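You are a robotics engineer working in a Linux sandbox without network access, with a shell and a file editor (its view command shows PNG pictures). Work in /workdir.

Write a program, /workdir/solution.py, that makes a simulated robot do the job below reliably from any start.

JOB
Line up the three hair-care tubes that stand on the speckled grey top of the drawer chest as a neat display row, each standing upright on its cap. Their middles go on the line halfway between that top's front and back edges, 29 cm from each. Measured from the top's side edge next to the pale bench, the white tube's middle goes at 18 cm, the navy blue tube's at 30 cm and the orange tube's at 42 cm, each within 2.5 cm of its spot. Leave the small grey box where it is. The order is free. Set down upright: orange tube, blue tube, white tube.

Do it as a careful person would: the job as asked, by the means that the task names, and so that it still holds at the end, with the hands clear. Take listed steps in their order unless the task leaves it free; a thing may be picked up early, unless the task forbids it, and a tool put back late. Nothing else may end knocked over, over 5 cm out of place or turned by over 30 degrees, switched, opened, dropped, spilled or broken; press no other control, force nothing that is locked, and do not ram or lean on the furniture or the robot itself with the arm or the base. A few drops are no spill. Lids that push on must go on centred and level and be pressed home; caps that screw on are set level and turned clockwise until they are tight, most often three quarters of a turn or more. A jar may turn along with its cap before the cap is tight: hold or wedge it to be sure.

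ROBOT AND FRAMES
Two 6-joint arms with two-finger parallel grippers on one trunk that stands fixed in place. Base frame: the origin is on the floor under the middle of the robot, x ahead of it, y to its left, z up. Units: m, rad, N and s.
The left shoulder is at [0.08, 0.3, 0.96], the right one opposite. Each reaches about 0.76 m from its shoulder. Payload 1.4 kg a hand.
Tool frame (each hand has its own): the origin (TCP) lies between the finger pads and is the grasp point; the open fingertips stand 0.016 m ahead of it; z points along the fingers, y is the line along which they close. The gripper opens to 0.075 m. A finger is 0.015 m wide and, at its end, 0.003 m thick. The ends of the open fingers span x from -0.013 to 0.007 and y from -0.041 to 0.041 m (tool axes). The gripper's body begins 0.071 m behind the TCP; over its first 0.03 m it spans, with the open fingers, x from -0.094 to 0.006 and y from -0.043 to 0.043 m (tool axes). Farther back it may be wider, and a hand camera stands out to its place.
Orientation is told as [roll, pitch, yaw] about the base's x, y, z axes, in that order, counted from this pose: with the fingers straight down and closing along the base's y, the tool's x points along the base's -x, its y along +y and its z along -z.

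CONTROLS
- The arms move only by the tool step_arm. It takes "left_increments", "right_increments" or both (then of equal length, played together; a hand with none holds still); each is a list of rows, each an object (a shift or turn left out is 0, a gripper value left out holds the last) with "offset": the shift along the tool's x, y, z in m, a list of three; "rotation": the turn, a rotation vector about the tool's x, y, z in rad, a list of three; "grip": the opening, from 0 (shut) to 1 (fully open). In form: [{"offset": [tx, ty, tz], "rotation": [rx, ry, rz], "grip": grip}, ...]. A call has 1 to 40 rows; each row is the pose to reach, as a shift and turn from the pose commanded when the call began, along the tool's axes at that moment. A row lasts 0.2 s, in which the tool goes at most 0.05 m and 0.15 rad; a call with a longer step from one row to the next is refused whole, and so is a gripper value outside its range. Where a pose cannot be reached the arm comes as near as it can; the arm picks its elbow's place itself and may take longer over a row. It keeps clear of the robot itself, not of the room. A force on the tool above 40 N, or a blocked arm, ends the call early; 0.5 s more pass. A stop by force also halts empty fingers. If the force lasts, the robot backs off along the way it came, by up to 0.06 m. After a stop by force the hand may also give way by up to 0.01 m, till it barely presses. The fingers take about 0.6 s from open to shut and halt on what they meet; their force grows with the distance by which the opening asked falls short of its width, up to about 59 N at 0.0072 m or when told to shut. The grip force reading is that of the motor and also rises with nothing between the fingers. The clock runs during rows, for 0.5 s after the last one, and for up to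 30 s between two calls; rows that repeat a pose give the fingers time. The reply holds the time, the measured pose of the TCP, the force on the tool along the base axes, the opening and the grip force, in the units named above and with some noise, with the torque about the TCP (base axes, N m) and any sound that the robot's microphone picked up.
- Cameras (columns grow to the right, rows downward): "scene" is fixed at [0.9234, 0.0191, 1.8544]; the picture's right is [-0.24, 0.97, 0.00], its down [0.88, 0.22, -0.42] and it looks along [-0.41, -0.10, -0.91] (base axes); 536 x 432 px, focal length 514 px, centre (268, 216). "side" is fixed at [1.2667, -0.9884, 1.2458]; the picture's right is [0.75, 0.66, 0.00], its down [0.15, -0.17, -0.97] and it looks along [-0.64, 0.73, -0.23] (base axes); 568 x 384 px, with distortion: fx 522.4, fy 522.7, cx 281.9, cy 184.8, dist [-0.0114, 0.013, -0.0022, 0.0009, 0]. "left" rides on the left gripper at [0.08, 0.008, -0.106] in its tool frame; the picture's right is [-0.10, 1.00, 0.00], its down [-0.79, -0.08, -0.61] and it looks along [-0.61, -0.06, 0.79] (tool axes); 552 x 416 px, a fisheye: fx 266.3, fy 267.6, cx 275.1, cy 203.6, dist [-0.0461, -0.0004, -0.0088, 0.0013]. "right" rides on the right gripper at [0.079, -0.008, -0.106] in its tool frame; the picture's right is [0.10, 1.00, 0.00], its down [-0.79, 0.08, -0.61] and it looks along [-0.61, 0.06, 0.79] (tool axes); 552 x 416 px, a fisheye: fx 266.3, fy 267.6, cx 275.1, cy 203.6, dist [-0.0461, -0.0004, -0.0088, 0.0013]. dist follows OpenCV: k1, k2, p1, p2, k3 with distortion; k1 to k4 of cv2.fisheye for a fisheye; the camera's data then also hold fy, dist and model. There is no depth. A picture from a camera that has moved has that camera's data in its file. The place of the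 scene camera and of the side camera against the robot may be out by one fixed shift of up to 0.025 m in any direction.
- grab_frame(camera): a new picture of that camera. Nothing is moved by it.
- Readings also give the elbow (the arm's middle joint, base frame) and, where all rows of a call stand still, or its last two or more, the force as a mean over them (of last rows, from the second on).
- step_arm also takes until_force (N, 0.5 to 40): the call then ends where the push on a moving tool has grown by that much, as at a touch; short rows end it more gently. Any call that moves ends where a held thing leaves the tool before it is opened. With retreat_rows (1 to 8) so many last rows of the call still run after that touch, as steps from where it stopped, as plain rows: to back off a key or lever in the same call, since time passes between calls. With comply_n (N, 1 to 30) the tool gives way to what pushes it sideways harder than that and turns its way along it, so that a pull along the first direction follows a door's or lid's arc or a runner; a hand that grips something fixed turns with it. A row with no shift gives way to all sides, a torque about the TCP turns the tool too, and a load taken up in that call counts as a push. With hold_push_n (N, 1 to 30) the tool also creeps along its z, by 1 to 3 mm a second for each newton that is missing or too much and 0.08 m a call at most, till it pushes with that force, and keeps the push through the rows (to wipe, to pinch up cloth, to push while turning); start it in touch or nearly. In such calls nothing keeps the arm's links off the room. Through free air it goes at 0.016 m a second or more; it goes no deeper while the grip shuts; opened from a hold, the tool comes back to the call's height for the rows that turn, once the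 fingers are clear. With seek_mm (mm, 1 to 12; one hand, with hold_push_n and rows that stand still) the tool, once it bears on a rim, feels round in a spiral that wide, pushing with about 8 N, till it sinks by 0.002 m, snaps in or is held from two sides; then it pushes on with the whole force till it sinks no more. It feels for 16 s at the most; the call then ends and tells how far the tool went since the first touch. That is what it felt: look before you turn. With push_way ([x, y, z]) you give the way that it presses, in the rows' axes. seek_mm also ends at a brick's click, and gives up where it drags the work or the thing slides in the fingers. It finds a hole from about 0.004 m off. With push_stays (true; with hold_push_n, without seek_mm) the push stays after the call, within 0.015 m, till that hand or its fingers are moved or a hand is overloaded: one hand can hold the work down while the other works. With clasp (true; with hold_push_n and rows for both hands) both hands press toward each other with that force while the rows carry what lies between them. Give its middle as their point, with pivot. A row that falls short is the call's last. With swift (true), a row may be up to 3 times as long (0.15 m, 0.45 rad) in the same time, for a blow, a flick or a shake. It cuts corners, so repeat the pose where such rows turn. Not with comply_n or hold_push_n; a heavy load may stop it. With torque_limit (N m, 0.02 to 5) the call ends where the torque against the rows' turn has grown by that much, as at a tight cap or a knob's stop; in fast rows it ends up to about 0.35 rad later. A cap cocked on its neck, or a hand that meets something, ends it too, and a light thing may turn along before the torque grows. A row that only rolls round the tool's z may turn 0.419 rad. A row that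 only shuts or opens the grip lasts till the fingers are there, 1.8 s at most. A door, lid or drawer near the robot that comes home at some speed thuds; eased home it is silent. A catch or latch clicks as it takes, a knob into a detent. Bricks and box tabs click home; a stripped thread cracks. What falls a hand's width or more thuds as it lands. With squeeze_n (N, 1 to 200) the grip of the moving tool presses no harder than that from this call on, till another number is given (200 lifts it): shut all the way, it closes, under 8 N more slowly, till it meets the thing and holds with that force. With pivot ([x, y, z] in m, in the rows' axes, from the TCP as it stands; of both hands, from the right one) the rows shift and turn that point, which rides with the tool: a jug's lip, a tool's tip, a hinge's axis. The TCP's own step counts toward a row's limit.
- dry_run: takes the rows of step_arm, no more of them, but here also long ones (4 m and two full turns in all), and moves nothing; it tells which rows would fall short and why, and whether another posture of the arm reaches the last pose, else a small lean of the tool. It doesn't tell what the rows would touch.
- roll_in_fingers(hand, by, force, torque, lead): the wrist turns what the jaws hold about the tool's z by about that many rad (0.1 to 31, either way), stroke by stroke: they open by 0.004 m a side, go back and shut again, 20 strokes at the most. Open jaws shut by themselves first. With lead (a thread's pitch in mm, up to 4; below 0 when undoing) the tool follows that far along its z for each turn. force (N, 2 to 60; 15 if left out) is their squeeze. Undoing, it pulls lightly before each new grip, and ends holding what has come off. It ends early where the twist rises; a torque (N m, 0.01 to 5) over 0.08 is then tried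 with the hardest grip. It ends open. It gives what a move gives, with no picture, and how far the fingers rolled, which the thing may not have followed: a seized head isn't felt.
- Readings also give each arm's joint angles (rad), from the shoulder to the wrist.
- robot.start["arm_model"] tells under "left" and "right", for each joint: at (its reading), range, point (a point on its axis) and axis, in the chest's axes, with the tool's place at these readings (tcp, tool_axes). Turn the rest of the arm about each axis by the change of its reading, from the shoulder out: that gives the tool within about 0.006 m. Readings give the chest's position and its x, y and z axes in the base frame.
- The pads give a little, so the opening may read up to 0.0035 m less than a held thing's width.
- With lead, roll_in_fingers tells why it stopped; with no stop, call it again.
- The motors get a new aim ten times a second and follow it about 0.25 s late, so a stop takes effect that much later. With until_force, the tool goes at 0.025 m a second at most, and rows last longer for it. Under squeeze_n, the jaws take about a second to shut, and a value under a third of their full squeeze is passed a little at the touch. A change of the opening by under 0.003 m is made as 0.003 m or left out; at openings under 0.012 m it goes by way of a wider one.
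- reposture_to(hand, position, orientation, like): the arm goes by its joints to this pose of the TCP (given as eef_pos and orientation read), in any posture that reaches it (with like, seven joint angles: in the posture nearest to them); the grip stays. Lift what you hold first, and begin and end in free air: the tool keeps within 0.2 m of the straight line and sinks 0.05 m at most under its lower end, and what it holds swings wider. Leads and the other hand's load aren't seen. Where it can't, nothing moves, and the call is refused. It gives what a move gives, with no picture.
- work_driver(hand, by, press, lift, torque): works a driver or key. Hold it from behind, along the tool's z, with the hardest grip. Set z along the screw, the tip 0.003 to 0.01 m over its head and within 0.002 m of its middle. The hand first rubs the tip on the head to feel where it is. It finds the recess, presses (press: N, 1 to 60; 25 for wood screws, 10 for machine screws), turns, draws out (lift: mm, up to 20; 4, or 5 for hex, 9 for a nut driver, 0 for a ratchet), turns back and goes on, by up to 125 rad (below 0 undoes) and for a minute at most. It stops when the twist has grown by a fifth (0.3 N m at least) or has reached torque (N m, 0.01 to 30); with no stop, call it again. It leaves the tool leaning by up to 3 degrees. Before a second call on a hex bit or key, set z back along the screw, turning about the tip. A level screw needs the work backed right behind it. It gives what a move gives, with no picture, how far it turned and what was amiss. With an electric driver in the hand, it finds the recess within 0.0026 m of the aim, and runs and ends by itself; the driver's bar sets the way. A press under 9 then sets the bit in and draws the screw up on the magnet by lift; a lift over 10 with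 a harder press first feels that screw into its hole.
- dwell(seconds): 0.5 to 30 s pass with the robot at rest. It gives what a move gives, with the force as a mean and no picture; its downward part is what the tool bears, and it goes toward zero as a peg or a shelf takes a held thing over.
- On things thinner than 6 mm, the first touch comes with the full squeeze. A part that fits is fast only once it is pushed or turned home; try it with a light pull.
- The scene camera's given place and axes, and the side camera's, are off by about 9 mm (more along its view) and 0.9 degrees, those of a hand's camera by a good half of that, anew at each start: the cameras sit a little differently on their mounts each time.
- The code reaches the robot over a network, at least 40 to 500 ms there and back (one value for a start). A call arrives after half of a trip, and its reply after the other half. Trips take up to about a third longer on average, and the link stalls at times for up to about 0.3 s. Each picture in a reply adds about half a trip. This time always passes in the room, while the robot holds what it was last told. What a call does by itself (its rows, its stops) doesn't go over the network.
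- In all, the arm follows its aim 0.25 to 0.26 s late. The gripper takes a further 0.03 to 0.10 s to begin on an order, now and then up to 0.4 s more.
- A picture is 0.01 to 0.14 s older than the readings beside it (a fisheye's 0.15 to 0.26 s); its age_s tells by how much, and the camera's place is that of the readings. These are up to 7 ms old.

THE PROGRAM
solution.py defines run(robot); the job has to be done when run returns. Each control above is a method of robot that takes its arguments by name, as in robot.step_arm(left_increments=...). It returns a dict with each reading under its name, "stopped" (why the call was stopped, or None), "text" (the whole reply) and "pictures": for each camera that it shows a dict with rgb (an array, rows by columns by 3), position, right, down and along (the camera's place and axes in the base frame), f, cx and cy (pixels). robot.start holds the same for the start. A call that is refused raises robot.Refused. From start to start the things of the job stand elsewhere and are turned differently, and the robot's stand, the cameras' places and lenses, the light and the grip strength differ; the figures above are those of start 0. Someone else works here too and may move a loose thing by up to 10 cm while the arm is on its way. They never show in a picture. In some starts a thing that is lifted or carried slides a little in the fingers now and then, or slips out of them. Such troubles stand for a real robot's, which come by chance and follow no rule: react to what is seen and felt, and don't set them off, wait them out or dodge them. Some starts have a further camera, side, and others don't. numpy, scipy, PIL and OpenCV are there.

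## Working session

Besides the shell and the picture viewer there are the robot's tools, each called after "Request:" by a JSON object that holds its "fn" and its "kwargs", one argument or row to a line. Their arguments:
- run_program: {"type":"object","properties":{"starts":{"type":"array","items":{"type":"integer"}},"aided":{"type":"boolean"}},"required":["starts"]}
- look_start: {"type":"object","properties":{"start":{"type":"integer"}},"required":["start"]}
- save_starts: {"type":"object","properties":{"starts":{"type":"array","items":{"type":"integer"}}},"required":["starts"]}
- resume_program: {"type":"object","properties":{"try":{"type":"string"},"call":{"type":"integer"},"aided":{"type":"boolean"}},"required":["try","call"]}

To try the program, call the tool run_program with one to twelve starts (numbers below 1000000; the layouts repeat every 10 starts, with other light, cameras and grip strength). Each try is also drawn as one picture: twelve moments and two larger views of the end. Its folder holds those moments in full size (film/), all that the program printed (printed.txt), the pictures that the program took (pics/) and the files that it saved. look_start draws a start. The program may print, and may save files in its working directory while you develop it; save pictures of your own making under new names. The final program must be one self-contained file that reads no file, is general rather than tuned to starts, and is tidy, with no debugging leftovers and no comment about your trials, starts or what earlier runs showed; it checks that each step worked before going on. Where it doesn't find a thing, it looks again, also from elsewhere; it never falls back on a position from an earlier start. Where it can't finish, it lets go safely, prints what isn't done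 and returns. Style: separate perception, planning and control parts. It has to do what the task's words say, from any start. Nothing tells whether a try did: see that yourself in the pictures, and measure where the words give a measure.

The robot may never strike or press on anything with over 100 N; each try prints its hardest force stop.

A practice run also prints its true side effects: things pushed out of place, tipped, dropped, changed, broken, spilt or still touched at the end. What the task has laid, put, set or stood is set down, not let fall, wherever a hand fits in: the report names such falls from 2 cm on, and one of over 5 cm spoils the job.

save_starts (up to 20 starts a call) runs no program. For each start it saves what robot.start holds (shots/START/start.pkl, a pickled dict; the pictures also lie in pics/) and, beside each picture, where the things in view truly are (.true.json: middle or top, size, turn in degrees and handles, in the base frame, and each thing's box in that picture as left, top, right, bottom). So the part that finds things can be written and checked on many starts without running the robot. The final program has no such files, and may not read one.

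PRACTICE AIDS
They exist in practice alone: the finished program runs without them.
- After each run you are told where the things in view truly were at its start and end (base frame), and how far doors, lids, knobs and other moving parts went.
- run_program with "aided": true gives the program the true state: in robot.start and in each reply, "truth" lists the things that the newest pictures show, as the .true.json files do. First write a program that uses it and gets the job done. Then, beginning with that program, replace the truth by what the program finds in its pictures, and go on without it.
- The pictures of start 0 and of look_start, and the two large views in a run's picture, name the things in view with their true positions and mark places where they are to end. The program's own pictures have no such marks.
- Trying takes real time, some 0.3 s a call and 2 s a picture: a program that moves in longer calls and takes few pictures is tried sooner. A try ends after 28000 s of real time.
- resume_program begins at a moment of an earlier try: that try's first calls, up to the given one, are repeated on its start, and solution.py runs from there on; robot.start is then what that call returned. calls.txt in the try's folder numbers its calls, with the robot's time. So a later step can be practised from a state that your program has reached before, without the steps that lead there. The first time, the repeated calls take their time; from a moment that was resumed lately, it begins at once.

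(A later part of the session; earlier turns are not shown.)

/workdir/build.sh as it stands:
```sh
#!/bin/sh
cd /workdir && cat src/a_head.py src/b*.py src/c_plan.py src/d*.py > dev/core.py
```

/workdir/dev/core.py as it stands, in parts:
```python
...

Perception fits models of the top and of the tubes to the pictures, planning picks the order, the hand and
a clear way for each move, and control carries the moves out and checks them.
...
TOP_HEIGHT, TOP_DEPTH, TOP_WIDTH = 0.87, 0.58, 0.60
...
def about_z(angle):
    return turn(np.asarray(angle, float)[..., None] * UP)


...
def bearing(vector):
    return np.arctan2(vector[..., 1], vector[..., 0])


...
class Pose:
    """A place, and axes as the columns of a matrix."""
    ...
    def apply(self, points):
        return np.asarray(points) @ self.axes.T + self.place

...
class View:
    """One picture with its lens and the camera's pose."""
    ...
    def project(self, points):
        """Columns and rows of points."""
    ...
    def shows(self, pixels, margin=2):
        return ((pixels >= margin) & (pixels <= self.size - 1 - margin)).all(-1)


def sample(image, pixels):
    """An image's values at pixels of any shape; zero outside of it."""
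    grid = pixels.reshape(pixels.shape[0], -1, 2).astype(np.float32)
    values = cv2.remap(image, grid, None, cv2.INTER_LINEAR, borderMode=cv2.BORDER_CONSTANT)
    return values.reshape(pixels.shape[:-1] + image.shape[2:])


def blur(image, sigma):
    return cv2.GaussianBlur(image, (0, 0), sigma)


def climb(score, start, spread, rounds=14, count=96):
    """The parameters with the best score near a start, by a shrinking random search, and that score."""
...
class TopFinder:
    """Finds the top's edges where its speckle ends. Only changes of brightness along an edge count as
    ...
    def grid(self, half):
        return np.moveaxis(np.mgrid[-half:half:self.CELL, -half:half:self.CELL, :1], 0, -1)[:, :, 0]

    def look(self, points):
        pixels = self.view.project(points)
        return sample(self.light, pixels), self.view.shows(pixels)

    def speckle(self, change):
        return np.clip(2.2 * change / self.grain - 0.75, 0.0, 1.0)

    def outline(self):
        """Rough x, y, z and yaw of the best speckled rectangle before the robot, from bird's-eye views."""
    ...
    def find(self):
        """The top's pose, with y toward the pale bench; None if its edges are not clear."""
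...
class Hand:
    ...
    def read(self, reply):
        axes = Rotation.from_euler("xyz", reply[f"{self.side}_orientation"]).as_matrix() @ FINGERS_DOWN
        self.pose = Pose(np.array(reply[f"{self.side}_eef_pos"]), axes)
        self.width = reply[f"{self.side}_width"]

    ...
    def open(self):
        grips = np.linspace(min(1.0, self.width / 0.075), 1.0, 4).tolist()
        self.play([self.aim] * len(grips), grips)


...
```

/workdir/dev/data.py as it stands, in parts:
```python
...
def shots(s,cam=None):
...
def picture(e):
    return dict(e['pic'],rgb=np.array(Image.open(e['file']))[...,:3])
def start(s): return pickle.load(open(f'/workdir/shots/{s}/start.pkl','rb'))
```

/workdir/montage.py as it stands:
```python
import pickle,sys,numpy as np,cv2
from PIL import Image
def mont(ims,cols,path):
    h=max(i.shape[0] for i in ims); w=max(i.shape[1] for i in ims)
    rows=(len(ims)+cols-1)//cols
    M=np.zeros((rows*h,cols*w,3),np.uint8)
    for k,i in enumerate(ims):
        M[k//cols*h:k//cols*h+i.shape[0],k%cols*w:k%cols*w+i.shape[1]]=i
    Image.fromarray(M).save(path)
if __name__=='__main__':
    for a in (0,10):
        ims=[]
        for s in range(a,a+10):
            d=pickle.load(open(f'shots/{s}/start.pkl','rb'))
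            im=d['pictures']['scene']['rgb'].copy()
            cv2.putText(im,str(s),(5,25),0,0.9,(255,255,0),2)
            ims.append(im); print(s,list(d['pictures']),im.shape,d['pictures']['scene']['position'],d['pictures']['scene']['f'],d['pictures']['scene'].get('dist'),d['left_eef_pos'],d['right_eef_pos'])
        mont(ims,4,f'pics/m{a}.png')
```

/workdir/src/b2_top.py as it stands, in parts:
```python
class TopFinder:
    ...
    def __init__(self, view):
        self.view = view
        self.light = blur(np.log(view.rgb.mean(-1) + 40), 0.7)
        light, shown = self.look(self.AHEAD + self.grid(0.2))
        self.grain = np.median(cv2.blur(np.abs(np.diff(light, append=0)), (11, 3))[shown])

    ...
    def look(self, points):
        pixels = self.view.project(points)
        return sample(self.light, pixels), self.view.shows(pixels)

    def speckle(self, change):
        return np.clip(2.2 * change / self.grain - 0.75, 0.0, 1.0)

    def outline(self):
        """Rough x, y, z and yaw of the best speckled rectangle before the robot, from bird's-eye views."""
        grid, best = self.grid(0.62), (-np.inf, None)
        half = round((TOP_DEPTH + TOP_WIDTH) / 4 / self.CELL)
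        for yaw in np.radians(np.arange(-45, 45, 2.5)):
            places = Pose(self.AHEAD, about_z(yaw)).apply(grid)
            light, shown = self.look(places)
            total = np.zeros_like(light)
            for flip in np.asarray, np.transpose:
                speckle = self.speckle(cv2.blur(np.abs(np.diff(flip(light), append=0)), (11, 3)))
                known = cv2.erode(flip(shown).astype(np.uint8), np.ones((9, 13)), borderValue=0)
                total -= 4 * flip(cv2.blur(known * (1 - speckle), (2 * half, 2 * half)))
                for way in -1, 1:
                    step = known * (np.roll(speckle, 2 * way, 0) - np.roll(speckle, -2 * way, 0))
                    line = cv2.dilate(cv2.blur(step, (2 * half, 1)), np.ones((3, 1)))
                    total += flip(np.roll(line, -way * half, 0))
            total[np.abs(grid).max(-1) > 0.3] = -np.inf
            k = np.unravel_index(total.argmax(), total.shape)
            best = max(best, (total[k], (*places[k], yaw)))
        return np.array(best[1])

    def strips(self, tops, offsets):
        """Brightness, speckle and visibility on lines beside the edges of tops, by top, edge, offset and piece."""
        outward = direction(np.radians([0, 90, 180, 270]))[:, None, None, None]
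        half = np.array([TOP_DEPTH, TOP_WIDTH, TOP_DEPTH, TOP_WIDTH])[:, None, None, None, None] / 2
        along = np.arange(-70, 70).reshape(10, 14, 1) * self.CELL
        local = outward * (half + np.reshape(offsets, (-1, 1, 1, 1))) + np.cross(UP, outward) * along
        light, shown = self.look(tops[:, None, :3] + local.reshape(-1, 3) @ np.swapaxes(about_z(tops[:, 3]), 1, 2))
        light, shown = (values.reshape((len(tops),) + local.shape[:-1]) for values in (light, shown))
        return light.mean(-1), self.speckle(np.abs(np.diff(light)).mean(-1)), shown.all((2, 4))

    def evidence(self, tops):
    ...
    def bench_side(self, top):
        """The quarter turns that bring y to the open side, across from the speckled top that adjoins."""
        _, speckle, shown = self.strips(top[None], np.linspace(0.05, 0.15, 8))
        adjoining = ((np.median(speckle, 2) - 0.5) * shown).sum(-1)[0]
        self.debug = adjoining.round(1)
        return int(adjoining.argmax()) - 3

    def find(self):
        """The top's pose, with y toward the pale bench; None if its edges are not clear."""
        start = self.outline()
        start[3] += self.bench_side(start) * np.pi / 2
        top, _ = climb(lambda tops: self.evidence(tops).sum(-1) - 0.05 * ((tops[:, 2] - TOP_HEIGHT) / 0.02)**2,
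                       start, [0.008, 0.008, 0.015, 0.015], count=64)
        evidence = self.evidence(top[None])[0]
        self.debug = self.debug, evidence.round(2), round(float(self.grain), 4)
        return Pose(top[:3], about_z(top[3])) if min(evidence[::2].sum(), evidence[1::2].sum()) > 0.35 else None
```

View /workdir/pics/a.png

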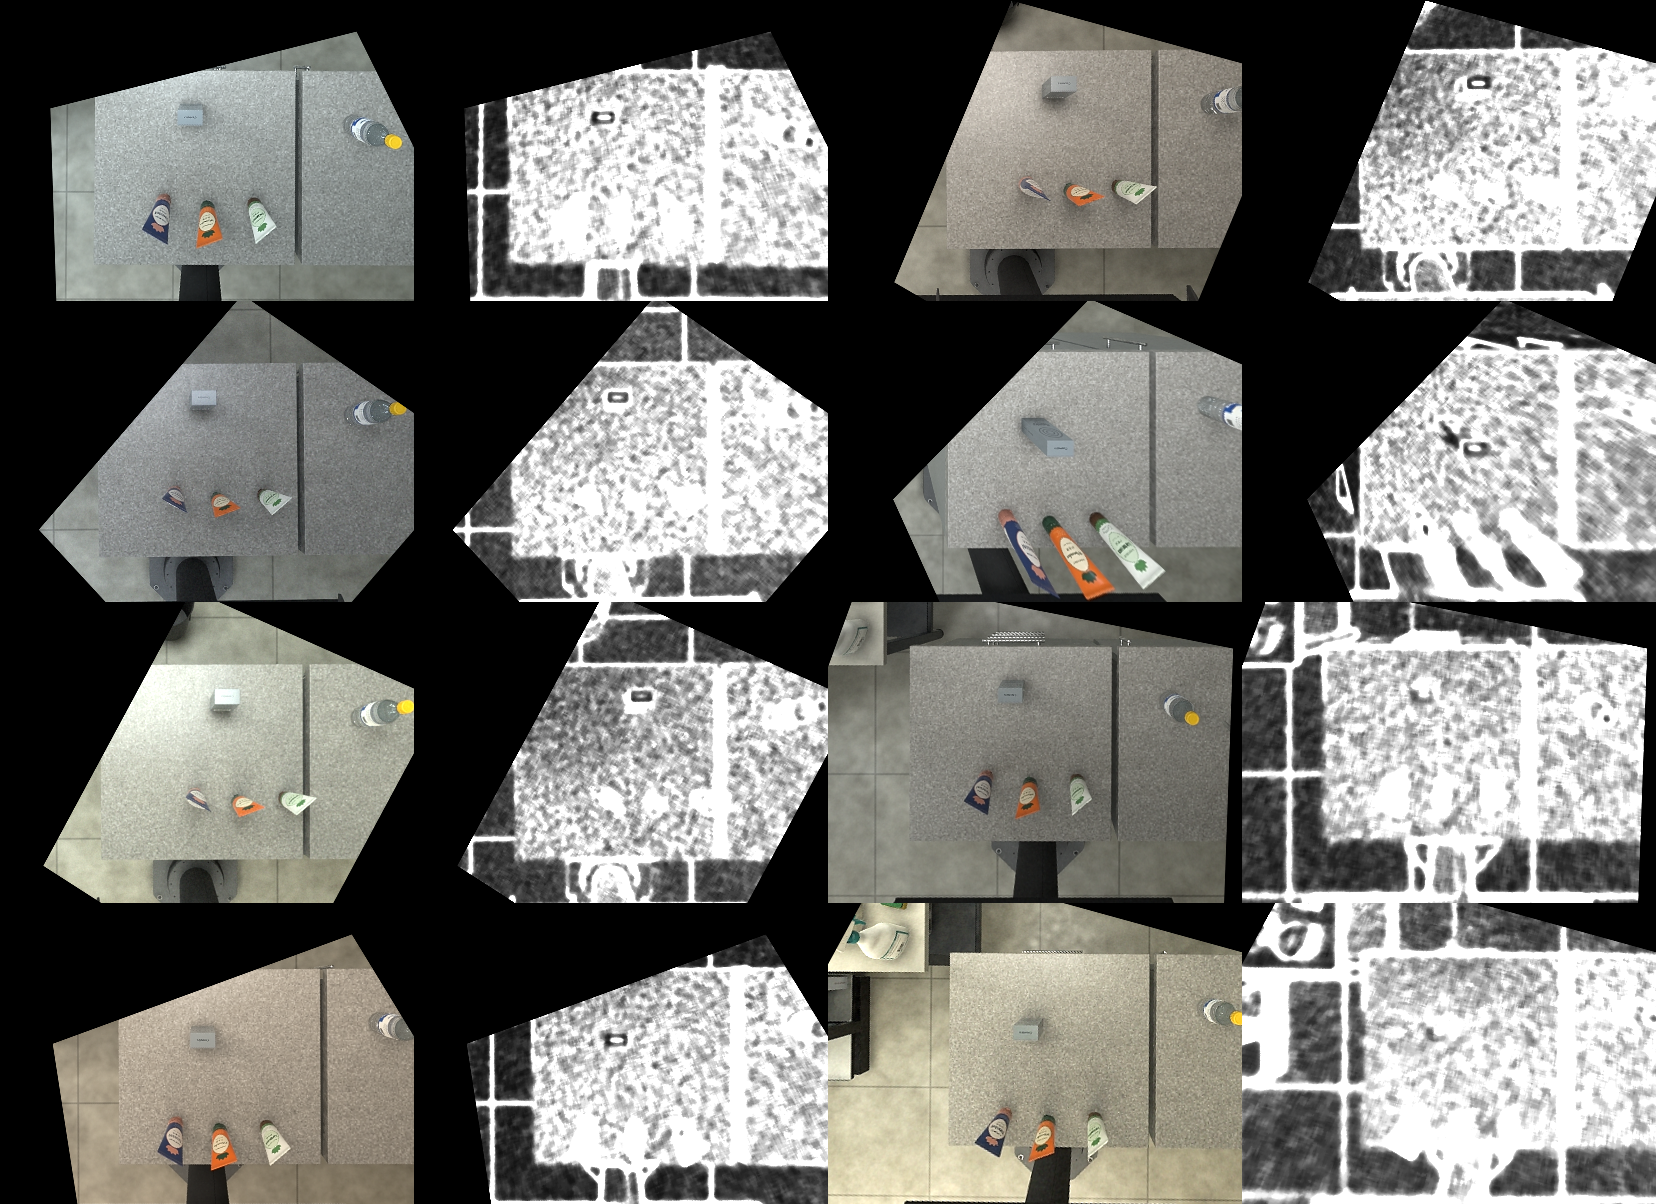

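```bash
cd /workdir && cat > dev/t_top.py <<'E'
from data import *
import cv2,time
ims=[]
for s in range(20):
    E=shots(s,('scene',)); e=E[0]; v=S.View(picture(e)); t=time.time(); F=S.TopFinder(v); top=F.find(); dt=time.time()-t
    o=[S.TopFinder(S.View(p)).find() for p in (picture(E[-1]),start(s)['pictures']['scene'])]
    if top is None: print(s,None,F.outline()-[*e['top'],0],*F.debug); continue
    print(s,round(dt,1),np.round((top.place-e['top'])*1e3),round(np.degrees(S.bearing(top.axes[:,0])),1),*[t and np.round((t.place-top.place)*1e3) for t in o],*F.debug)
    g=F.grid(.34)[::-1,::-1]; g=np.dstack([cv2.resize(g[...,k],(340,340)) for k in range(3)]); im=np.clip(S.sample(v.rgb,v.project(top.apply(g)))*1.3,0,255).astype(np.uint8)
    for a in range(0,340,16):
        for x in (19,319): im[a:a+4,x]=(255,0,0)
        for y in (24,314): im[y,a:a+4]=(255,0,0)
    ims.append(im)
mont(ims,5,'pics/a.png')
E
python3 dev/t_top.py
```

```text
0 0.7 [-20.  17.   3.] -0.3 [1. 0. 2.] [0. 0. 1.] [ 0.   0.  -1.3  4.7] [0.52 0.9  0.91 2.33] 0.0329
1 None [ 0.036 -0.19   0.     0.   ] [ 0.   2.5 -1.2  2. ] [1.84 0.19 1.39 0.14] 0.0299
2 0.7 [-2.  5. 17.] -0.2 [-0. -0. -0.] [-1.  0.  3.] [ 0.  -2.8 -0.8  4. ] [0.5  0.8  1.   2.12] 0.0339
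3 0.7 [ 9. -5. 31.] -0.3 [  -1. -183.   -4.] [ 0. -0.  0.] [-1.   0.   1.5  5. ] [1.27 0.74 1.2  1.72] 0.0254
4 0.7 [ 5.  9. -3.] 0.5 [-0. -0. -0.] [-1. -0. -0.] [-0.4  0.   1.9  4.4] [0.74 0.37 1.11 1.73] 0.0302
5 0.7 [-5. 26. 25.] -1.1 [ 0. -0. -1.] [0. 0. 2.] [ 0.  -3.  -1.3  4.6] [1.54 1.31 1.19 2.07] 0.0286
6 0.7 [-11.  -6.   7.] 0.2 [-0.  0. -0.] [0. 0. 0.] [0.  0.  1.8 3. ] [0.81 0.89 0.72 1.2 ] 0.0278
7 0.7 [13.  7. 13.] -0.4 [ 0.  0. -0.] [-0.  0.  0.] [ 0.  -2.  -0.6  5. ] [0.98 1.23 1.08 2.12] 0.024
8 0.7 [ 2. -4. 10.] 0.2 [0. 0. 0.] [ 0.  0. -1.] [-0.   0.   2.4  5. ] [0.78 0.39 1.22 1.68] 0.0261
9 0.7 [10.  2. 11.] -0.3 [1. 0. 2.] [1. 1. 3.] [ 0.2 -2.9 -1.4  4.8] [1.42 0.92 1.03 1.98] 0.0256
10 0.7 [   2. -253.   26.] -180.0 [0. 2. 0.] [ 0. 69. -3.] [-0.5  3.  -1.2  2.4] [1.62 0.16 1.42 0.23] 0.0289
11 0.7 [ -7. -11.  -3.] 0.3 [-1.  0.  2.] [0. 0. 2.] [ 0.   0.  -0.4  4.4] [0.88 0.67 1.29 1.67] 0.0268
12 0.7 [ 4. -0. -7.] 0.1 [-0. -0. -1.] [-0. -0. -0.] [ 0.  -3.  -1.6  4.5] [0.49 0.85 1.17 2.21] 0.034
13 0.7 [-8. -6. 10.] 0.3 [ 1. -0. -1.] [ 0. -0. -1.] [ 0. -2. -2.  5.] [0.33 0.95 0.72 2.37] 0.0299
14 0.7 [ -21. -331.   24.] 178.3 None [  9. 341.   1.] [ 0.   2.8 -4.   2. ] [1.02 0.25 0.69 0.19] 0.0329
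15 0.7 [ -8. -14.  15.] 0.4 [ 1. -0.  0.] [ 1. -0.  1.] [ 0.  -2.5 -0.4  4.9] [0.47 0.91 0.87 1.99] 0.0237
16 0.7 [-10. -12.   1.] -0.6 [ 0. -0.  0.] [ 0. -0.  0.] [ 1.  -1.5 -1.4  5. ] [1.28 1.04 0.82 1.74] 0.0257
17 0.6 [ -0. -17.  28.] 0.6 [2. 1. 1.] [ 1.  0. -1.] [ 0.  -2.1 -0.1  3.8] [0.24 0.84 0.89 1.75] 0.0268
18 None [ 0.004 -0.18   0.     0.   ] [ 0.   2.  -0.2  0.5] [1.56 0.22 1.68 0.08] 0.0276
19 0.7 [-28.  -2.   9.] -0.5 [-1.  0. -0.] [-1. -0.  1.] [ 0.   0.  -0.1  4.1] [0.38 0.41 0.87 1.81] 0.0307
```

```bash
cd /workdir && python3 - <<'E'
p='src/b2_top.py'; s=open(p).read()
s=s.replace("""                total -= 4 * flip(cv2.blur(known * (1 - speckle), (2 * half, 2 * half)))
""","""                total -= flip(cv2.blur(known * (1 - speckle), (2 * half, 2 * half)))
""")
s=s.replace("""                    line = cv2.dilate(cv2.blur(step, (2 * half, 1)), np.ones((3, 1)))
                    total += flip(np.roll(line, -way * half, 0))
""","""                    line = cv2.blur(step, (2 * half, 1)) / np.sqrt(cv2.blur(known * 1.0, (2 * half, 1)) + 0.05)
                    on_edge = np.roll(cv2.dilate(line, np.ones((3, 1))), -way * half, 0)
                    within = cv2.dilate(line, np.ones((2 * half - 15, 1)))
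                    total += flip(on_edge - within)
""")
open(p,'w').write(s)
E
./build.sh; python3 dev/t_top.py
```

```text
0 1.0 [-20.  17.   3.] -0.3 [1. 0. 2.] [0. 0. 1.] [ 0.   0.  -1.7  4.7] [0.52 0.9  0.92 2.34] 0.0329
1 1.0 [33. -5. 25.] 0.1 [-0. -0. -1.] [ 0. -0. -0.] [0.  0.  0.8 5. ] [1.07 0.56 1.72 1.57] 0.0299
2 1.0 [-2.  5. 17.] -0.2 [-0. -0. -0.] [-1.  0.  3.] [ 0.  -2.8 -0.8  4. ] [0.5  0.8  1.   2.12] 0.0339
3 1.0 [ 9. -5. 31.] -0.3 [-0. -0.  1.] [ 0. -0.  0.] [-1.   0.   1.5  5. ] [1.27 0.74 1.2  1.72] 0.0254
4 1.0 [ 5.  9. -3.] 0.5 [-0. -0. -0.] [-1. -0. -0.] [-0.4  0.   1.9  4.4] [0.74 0.37 1.11 1.73] 0.0302
5 1.0 [-5. 26. 25.] -1.2 [ 0. -0. -1.] [0. 0. 2.] [ 0.  -3.  -1.7  4.7] [1.55 1.32 1.21 2.09] 0.0286
6 1.0 [-11.  -6.   7.] 0.2 [-1.  0. -0.] [0. 0. 0.] [0.  0.  1.8 3. ] [0.81 0.89 0.72 1.2 ] 0.0278
7 1.0 [13.  7. 13.] -0.4 [ 0.  0. -0.] [-0.  0.  0.] [ 0.  -2.  -0.6  5. ] [0.98 1.23 1.08 2.12] 0.024
8 1.0 [ 2. -4. 10.] 0.2 [0. 0. 0.] [ 0.  0. -1.] [-0.   0.   2.4  5. ] [0.78 0.39 1.22 1.68] 0.0261
9 1.0 [10.  2. 11.] -0.3 [1. 0. 2.] [1. 1. 3.] [ 0.2 -2.9 -1.4  4.8] [1.42 0.92 1.03 1.98] 0.0256
10 1.0 [ 1. -0. 24.] 0.2 [ 1. -0.  1.] [0. 0. 1.] [-1.   0.   0.5  4.9] [1.02 0.34 1.36 1.65] 0.0289
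11 1.0 [ -7. -11.  -3.] 0.3 [-1.  0.  2.] [0. 0. 2.] [ 0.   0.  -0.4  4.2] [0.87 0.67 1.29 1.67] 0.0268
12 1.0 [ 4. -0. -7.] 0.1 [-1. -1. -2.] [-0. -0. -0.] [ 0.  -3.  -1.3  4.5] [0.49 0.85 1.17 2.21] 0.034
13 1.0 [-8. -6. 10.] 0.3 [-0. -0. -1.] [ 0. -0. -1.] [ 0.  -1.6 -2.   5. ] [0.33 0.95 0.72 2.38] 0.0299
14 1.0 [ -21. -331.   24.] 178.3 [-0. -0.  0.] [  8. 342.   1.] [ 0.   2.8 -4.   2. ] [1.02 0.25 0.69 0.19] 0.0329
15 1.0 [ -8. -14.  15.] 0.4 [ 1. -0.  0.] [ 1. -0.  1.] [ 0.  -2.5 -0.4  4.9] [0.47 0.91 0.87 1.99] 0.0237
16 1.0 [-10. -11.  -0.] -0.6 [ 0. -1.  1.] [ 0. -1.  2.] [ 0.4 -1.6 -1.   4.9] [1.3  1.06 0.81 1.77] 0.0257
17 1.0 [  1. -17.  27.] 0.9 [0. 0. 2.] [-0. -0.  0.] [ 0.  -2.4 -0.1  3.8] [0.27 0.83 0.78 1.85] 0.0268
18 None [ 0.004 -0.288  0.     0.   ] [ 0.   4.6 -0.5  0. ] [1.23 0.07 1.68 0.23] 0.0276
19 1.0 [-28.  -2.   9.] -0.5 [  -3. -386.    1.] [-1. -0.  1.] [ 0.   0.  -0.1  4.1] [0.38 0.41 0.87 1.81] 0.0307
```

```bash
cd /workdir && python3 - <<'E'
import sys; sys.path.insert(0,'dev')
from data import *
import cv2
ims=[]
for s in (14,18,19):
    e=shots(s,('scene',))[0]; v=S.View(picture(e)); F=S.TopFinder(v)
    g=F.grid(.62)[::-1,::-1]+F.AHEAD; light,shown=F.look(g)
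    ims.append(np.clip(S.sample(v.rgb,v.project(g))*1.2,0,255).astype(np.uint8))
    for flip in np.asarray,np.transpose:
        sp=flip(F.speckle(cv2.blur(np.abs(np.diff(flip(light),append=0)),(11,3))))
        ims.append(np.dstack([(sp*255).astype(np.uint8)]*3))
mont([cv2.resize(i,None,fx=1.3,fy=1.3) for i in ims],3,'pics/a.png')
E
```

```text
(no output)
```

View /workdir/pics/a.png

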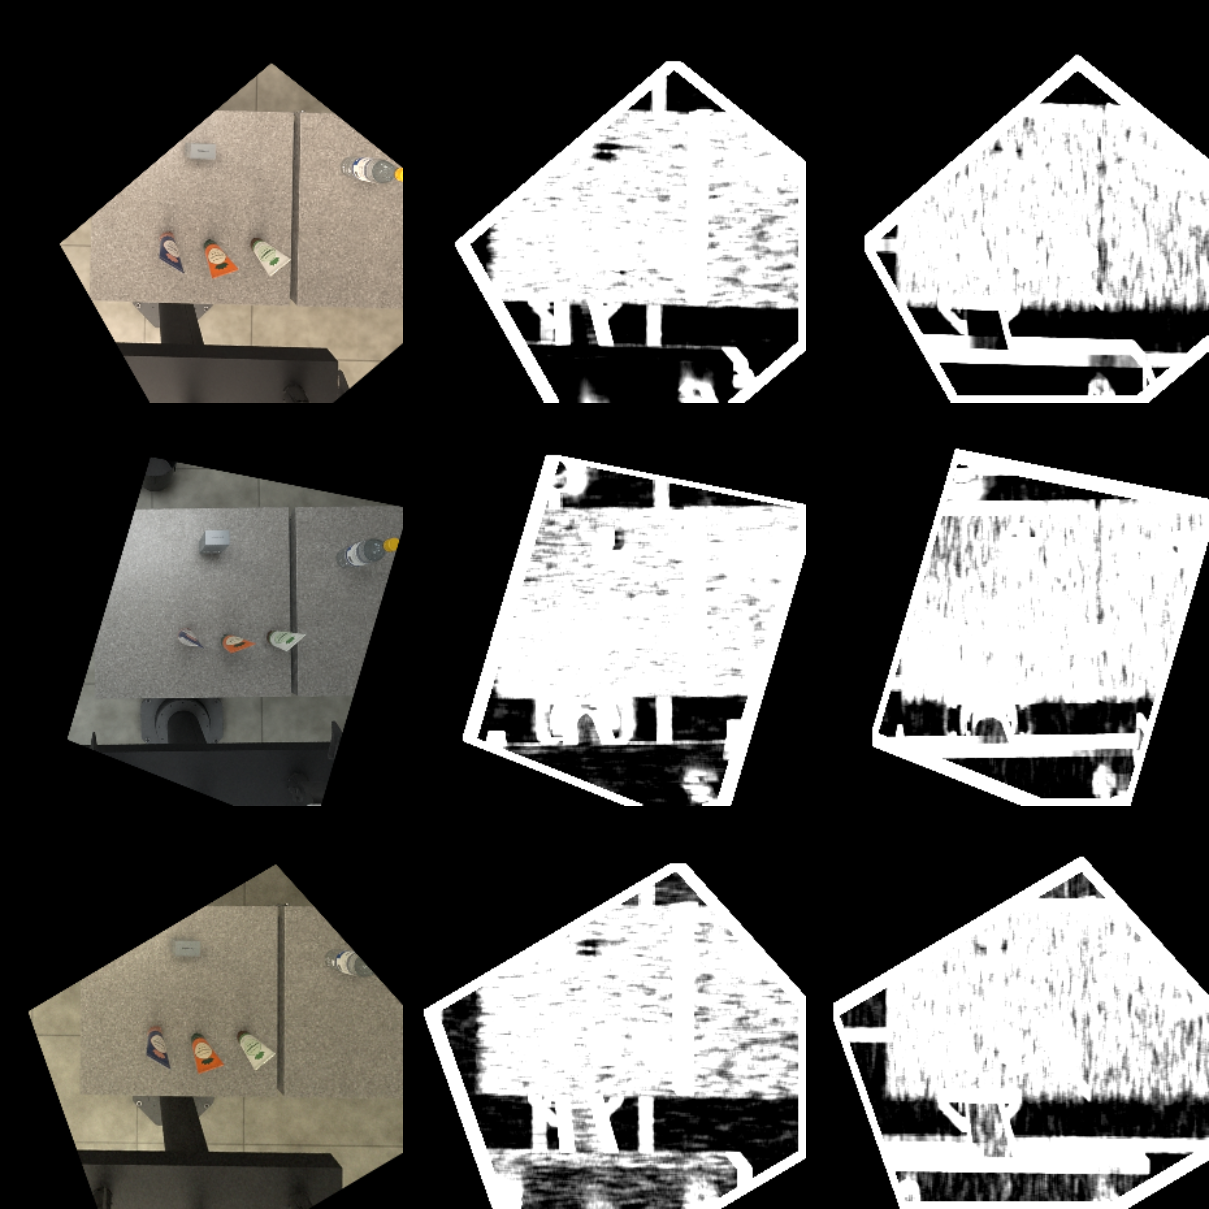

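```bash
cd /workdir && python3 - <<'E'
p='src/b2_top.py'; s=open(p).read()
s=s.replace("""        self.light = blur(np.log(view.rgb.mean(-1) + 40), 0.7)
        light, shown = self.look(self.AHEAD + self.grid(0.2))
""","""        grey = view.rgb.mean(-1)
        around = cv2.medianBlur(grey.astype(np.uint8), 31)
        self.maps = blur(np.dstack([np.log(grey + 40), np.log((around + 10.0) / (grey + 10))]).astype(np.float32), 0.7)
        light, _, shown = self.look(self.AHEAD + self.grid(0.2))
""")
s=s.replace("""        pixels = self.view.project(points)
        return sample(self.light, pixels), self.view.shows(pixels)

    def speckle(self, change):
        return np.clip(2.2 * change / self.grain - 0.75, 0.0, 1.0)
""","""        \"\"\"Brightness, darkness against the surroundings, and visibility at points.\"\"\"
        pixels = self.view.project(points)
        return (*np.moveaxis(sample(self.maps, pixels), -1, 0), self.view.shows(pixels))

    def speckle(self, change, dark):
        \"\"\"From 0 to 1: how much a stretch looks like the top, rather than smooth or like a dark groove.\"\"\"
        return np.clip(2.2 * change / self.grain - 0.75, 0.0, 1.0) * np.clip(1.6 - dark / 0.12, 0.0, 1.0)
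""")
s=s.replace("light, shown = self.look(places)","light, dark, shown = self.look(places)")
s=s.replace("self.speckle(cv2.blur(np.abs(np.diff(flip(light), append=0)), (11, 3)))","self.speckle(*(cv2.blur(flip(part), (11, 3)) if False else cv2.blur(part, (11, 3)) for part in (np.abs(np.diff(flip(light), append=0)), flip(dark))))".replace("cv2.blur(flip(part), (11, 3)) if False else ",""))
s=s.replace("""        light, shown = self.look(tops[:, None, :3] + local.reshape(-1, 3) @ np.swapaxes(about_z(tops[:, 3]), 1, 2))
        light, shown = (values.reshape((len(tops),) + local.shape[:-1]) for values in (light, shown))
        return light.mean(-1), self.speckle(np.abs(np.diff(light)).mean(-1)), shown.all((2, 4))
""","""        points = tops[:, None, :3] + local.reshape(-1, 3) @ np.swapaxes(about_z(tops[:, 3]), 1, 2)
        light, dark, shown = (values.reshape((len(tops),) + local.shape[:-1]) for values in self.look(points))
        return light.mean(-1), self.speckle(np.abs(np.diff(light)).mean(-1), dark.mean(-1)), shown.all((2, 4))
""")
open(p,'w').write(s)
E
./build.sh; python3 dev/t_top.py
```

```text
0 1.1 [-21.  17.   2.] -0.3 [0. 0. 0.] [1. 0. 2.] [ 0.   0.  -1.3  4.7] [0.6  0.93 1.25 2.63] 0.0329
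1 1.1 [ 27. -15.   3.] 0.2 [0. 0. 2.] [ -7. -12. -24.] [0.  0.  0.9 5. ] [0.21 0.07 2.2  2.43] 0.0299
2 1.0 [-12.  -1.   1.] -0.2 [10.  6. 16.] [10.  6. 18.] [ 0.  -2.7 -1.3  4.5] [0.1  0.38 1.53 2.71] 0.0339
3 1.1 [ 9. -5. 31.] -0.3 [-0. -0.  1.] [-0.  0.  1.] [-1.3 -0.4  0.7  4.7] [1.27 0.75 1.7  2.52] 0.0254
4 1.1 [ 4.  9. -3.] 0.6 [0. 0. 1.] [-0.  0.  0.] [-0.5  0.   1.5  4.4] [0.73 0.36 1.54 2.54] 0.0302
5 1.1 [-6. 26. 25.] -1.1 [ 0. -0. -1.] [-0. -0. -1.] [ 0.  -3.  -1.7  4.6] [1.96 1.25 1.62 2.49] 0.0286
6 1.1 [-11.  -6.   7.] 0.2 [-0.  0. -0.] [0. 0. 0.] [0.  0.  1.3 3.8] [0.79 0.87 0.9  1.86] 0.0278
7 1.1 [13.  7. 12.] -0.3 [-0. -0. -1.] [-0. -0. -0.] [ 0.  -1.5 -0.6  5. ] [1.21 1.31 1.47 2.46] 0.024
8 1.1 [ 2. -3. 12.] 0.1 [ 0.  0. -1.] [-0. -0. -2.] [-0.   0.   2.1  5. ] [0.78 0.4  1.62 2.5 ] 0.0261
9 1.1 [10.  3. 12.] -0.3 [ 1. -0. -1.] [ 0. -0.  0.] [ 0.1 -2.9 -1.5  4.9] [1.73 1.06 1.43 2.26] 0.0256
10 1.1 [-4. -8.  9.] -0.1 [ 6.  7. 16.] [ 5.  8. 16.] [-0.5  0.   0.6  5. ] [0.18 0.12 2.   2.39] 0.0289
11 1.1 [ -7. -11.  -2.] 0.3 [-1.  0.  1.] [-0. -0.  0.] [ 0.   0.  -0.7  4.2] [0.87 0.66 1.6  2.45] 0.0268
12 1.1 [ 3. -0. -8.] 0.1 [-0. -0. -0.] [ 0. -0.  0.] [ 0.  -3.  -1.6  4.5] [0.5  0.85 1.55 2.65] 0.034
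13 1.1 [-8. -6. 10.] 0.3 [-0. -0. -0.] [139.  -6.  10.] [ 0. -2. -2.  5.] [0.33 0.96 0.95 2.64] 0.0299
14 1.1 [-13.  11.  25.] -1.1 [-0. -0. -0.] [ 0. -0.  0.] [ 0.   0.  -0.3  4.8] [0.5  0.22 1.35 2.59] 0.0329
15 1.1 [ -8. -14.  15.] 0.4 [-0. -0. -2.] [0. 0. 0.] [ 0.  -2.5 -0.6  4.9] [0.49 0.93 1.19 2.44] 0.0237
16 1.1 [-10. -11.  -2.] -0.6 [-0. -0.  0.] [ 0.  0. -1.] [ 0.6 -1.5 -1.6  5. ] [1.82 1.22 0.72 2.53] 0.0257
17 1.1 [-14. -27.   1.] 0.9 [14. 11. 26.] [-2. -0. -1.] [ 0.  -2.3 -0.6  3.6] [0.05 0.41 1.21 2.45] 0.0268
18 1.1 [2. 8. 6.] 0.8 [ 0. -0. -0.] [ 0. -0. -0.] [0.  0.  0.2 5. ] [1.31 0.11 1.98 2.49] 0.0276
19 1.2 [-29.  -2.   9.] -0.3 [-0.  0.  0.] [-0. -0.  1.] [ 0.   0.  -0.1  4.1] [0.48 0.45 1.02 2.45] 0.0307
```

```bash
cd /workdir && python3 - <<'E'
p='src/b2_top.py'; s=open(p).read()
s=s.replace("total -= flip(cv2.blur(known * (1 - speckle), (2 * half, 2 * half)))","total += flip(cv2.blur(known * (2 * speckle - 1), (2 * half, 2 * half)))")
i=s.index("    def find(self):")
s=s[:i]+'''    def score(self, tops):
        return self.evidence(tops).sum(-1) - 0.05 * ((tops[:, 2] - TOP_HEIGHT) / 0.02)**2

    def rescaled(self, top):
        """Tries each height that the camera's error allows, with each shift across either pair of edges."""
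        shifts, camera, tops = np.arange(-0.021, 0.0215, 0.002), self.view.pose.place, []
        for height in TOP_HEIGHT + np.arange(-0.044, 0.045, 0.004):
            centre = camera + (top[:3] - camera) * (height - camera[2]) / (top[2] - camera[2])
            axes = about_z(top[3])[:, :2]
            evidence = self.evidence(np.c_[centre + np.outer(shifts, axes.sum(1)), np.full(len(shifts), top[3])])
            best = [shifts[evidence[:, first::2].sum(1).argmax()] for first in (0, 1)]
            tops.append(np.r_[centre + axes @ best, top[3]])
        return tops[self.score(np.array(tops)).argmax()]

    def find(self):
        """The top's pose, with y toward the pale bench; None if its edges are not clear."""
        top = self.outline()
        top[3] += self.bench_side(top) * np.pi / 2
        top, _ = climb(self.score, top, [0.008, 0.008, 0.012, 0.015], rounds=9, count=64)
        top, _ = climb(self.score, self.rescaled(top), [0.001, 0.001, 0.002, 0.003], rounds=5, count=64)
        evidence = self.evidence(top[None])[0]
        self.debug = self.debug, evidence.round(2), round(float(self.grain), 4)
        return Pose(top[:3], about_z(top[3])) if min(evidence[::2].sum(), evidence[1::2].sum()) > 0.6 else None
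'''
open(p,'w').write(s)
E
./build.sh; python3 dev/t_top.py
```

```text
0 1.2 [-20.  17.   2.] -0.2 [0. 0. 0.] [1. 0. 2.] [ 0.   0.  -1.3  4.7] [0.61 0.93 1.24 2.6 ] 0.0329
1 1.2 [33. -5. 25.] 0.2 [ 0. -0. -1.] [ 0. -0.  0.] [0.  0.  0.9 5. ] [1.06 0.57 2.19 2.52] 0.0299
2 1.1 [-2.  5. 17.] -0.1 [ 1. -0.  0.] [1. 0. 1.] [ 0.  -2.7 -1.3  4.5] [0.49 0.72 1.43 2.76] 0.0339
3 1.1 [ 9. -5. 31.] -0.3 [-0. -0.  1.] [-0.  0.  0.] [-1.6 -0.5  0.9  5. ] [1.27 0.75 1.7  2.52] 0.0254
4 1.2 [ 4.  9. -4.] 0.6 [0. 0. 1.] [-0.  0.  1.] [-0.5  0.   1.5  4.4] [0.72 0.34 1.54 2.52] 0.0302
5 1.2 [-6. 26. 24.] -1.1 [ 1. -0. -1.] [-0.  0. -0.] [ 0.  -3.  -1.7  4.6] [1.96 1.25 1.59 2.51] 0.0286
6 1.2 [-12.  -6.   7.] 0.3 [-0.  0.  0.] [-1. -0. -0.] [0.  0.  1.3 3.8] [0.78 0.8  0.94 1.88] 0.0278
7 1.2 [13.  7. 12.] -0.3 [-0. -0. -0.] [-0. -0.  0.] [ 0.  -1.5 -0.6  5. ] [1.21 1.32 1.46 2.45] 0.024
8 1.2 [ 2. -3. 11.] 0.2 [0. 1. 0.] [-0. -0. -1.] [-0.   0.   2.1  5. ] [0.77 0.39 1.62 2.5 ] 0.0261
9 1.2 [9. 3. 9.] -0.3 [1. 0. 1.] [ 0. -0.  1.] [ 0.1 -2.9 -1.5  4.9] [1.7  0.93 1.45 2.34] 0.0256
10 1.2 [ 2. -0. 25.] -0.1 [ 0. -0.  0.] [-0.  0.  0.] [-0.5  0.   0.6  5. ] [0.96 0.34 1.91 2.46] 0.0289
11 1.2 [ -7. -10.  -1.] 0.3 [-1. -0. -1.] [-0.  0.  0.] [ 0.   0.  -0.7  4.2] [0.85 0.66 1.6  2.46] 0.0268
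12 1.2 [ 3.  0. -8.] 0.1 [-0. -0. -0.] [ 0. -0.  0.] [ 0.  -3.  -1.3  4.5] [0.51 0.82 1.55 2.64] 0.034
13 1.2 [-8. -6. 10.] 0.3 [-0.  0. -0.] [ 0.  0. -0.] [ 0. -2. -2.  5.] [0.33 0.95 0.95 2.65] 0.0299
14 1.2 [-13.  11.  24.] -1.1 [-0.  0.  0.] [0. 0. 1.] [ 0.   0.  -0.3  4.8] [0.5  0.22 1.35 2.59] 0.0329
15 1.2 [ -8. -14.  15.] 0.5 [-0. -0. -2.] [ 0. -0.  0.] [ 0.  -2.5 -0.6  4.9] [0.5  0.92 1.17 2.42] 0.0237
16 1.2 [-10. -11.  -2.] -0.6 [-0. -0. -1.] [0. 0. 0.] [ 0.6 -1.5 -1.6  5. ] [1.83 1.22 0.73 2.51] 0.0257
17 1.2 [  1. -16.  28.] 0.8 [-1. -0.  0.] [-2. -0.  0.] [ 0.  -2.3 -0.6  3.6] [0.29 0.71 1.1  2.41] 0.0268
18 1.3 [2. 8. 5.] 0.8 [0. 0. 0.] [ 0. -0. -0.] [0.  0.  0.2 5. ] [1.31 0.11 1.97 2.48] 0.0276
19 1.3 [-29.  -2.   9.] -0.3 [-0. -0.  0.] [-0. -0.  1.] [ 0.   0.  -0.1  4.1] [0.48 0.44 1.03 2.44] 0.0307
```

```bash
cd /workdir && python3 - <<'E'
import sys; sys.path.insert(0,'dev')
from data import *
import cv2,pickle
tops={}
for s in range(20):
    tops[s]=S.TopFinder(S.View(picture(shots(s,('scene',))[0]))).find()
pickle.dump({s:(t.place,t.axes) for s,t in tops.items()},open('dev/tops.pkl','wb'))
ims=[]
for s,k in ((0,0),(1,0),(3,-1),(6,0),(8,-1),(9,-1),(16,0),(18,0),(18,-1)):
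    e=shots(s,('scene',))[k]; v=S.View(picture(e)); top=tops[s]
    g=np.moveaxis(np.mgrid[-.25:.25:.01,-.25:.25:.01,:1],0,-1)[:,:,0]; px=v.project(top.apply(g)); grey=np.median(S.sample(v.rgb,px)[v.shows(px)],0)
    for n,t in e['tubes'].items():
        c=v.project(top.apply(t.apply([0,0,.09])-e['top']))
        crop=cv2.getRectSubPix(v.rgb/grey.astype(np.float32)*125,(84,84) if s!=6 else (120,120),tuple(map(float,c)))
        ims.append(cv2.resize(np.clip(crop,0,255).astype(np.uint8),(252,252),interpolation=cv2.INTER_CUBIC))
mont(ims,6,'pics/a.png')
E
```

```text
(no output)
```

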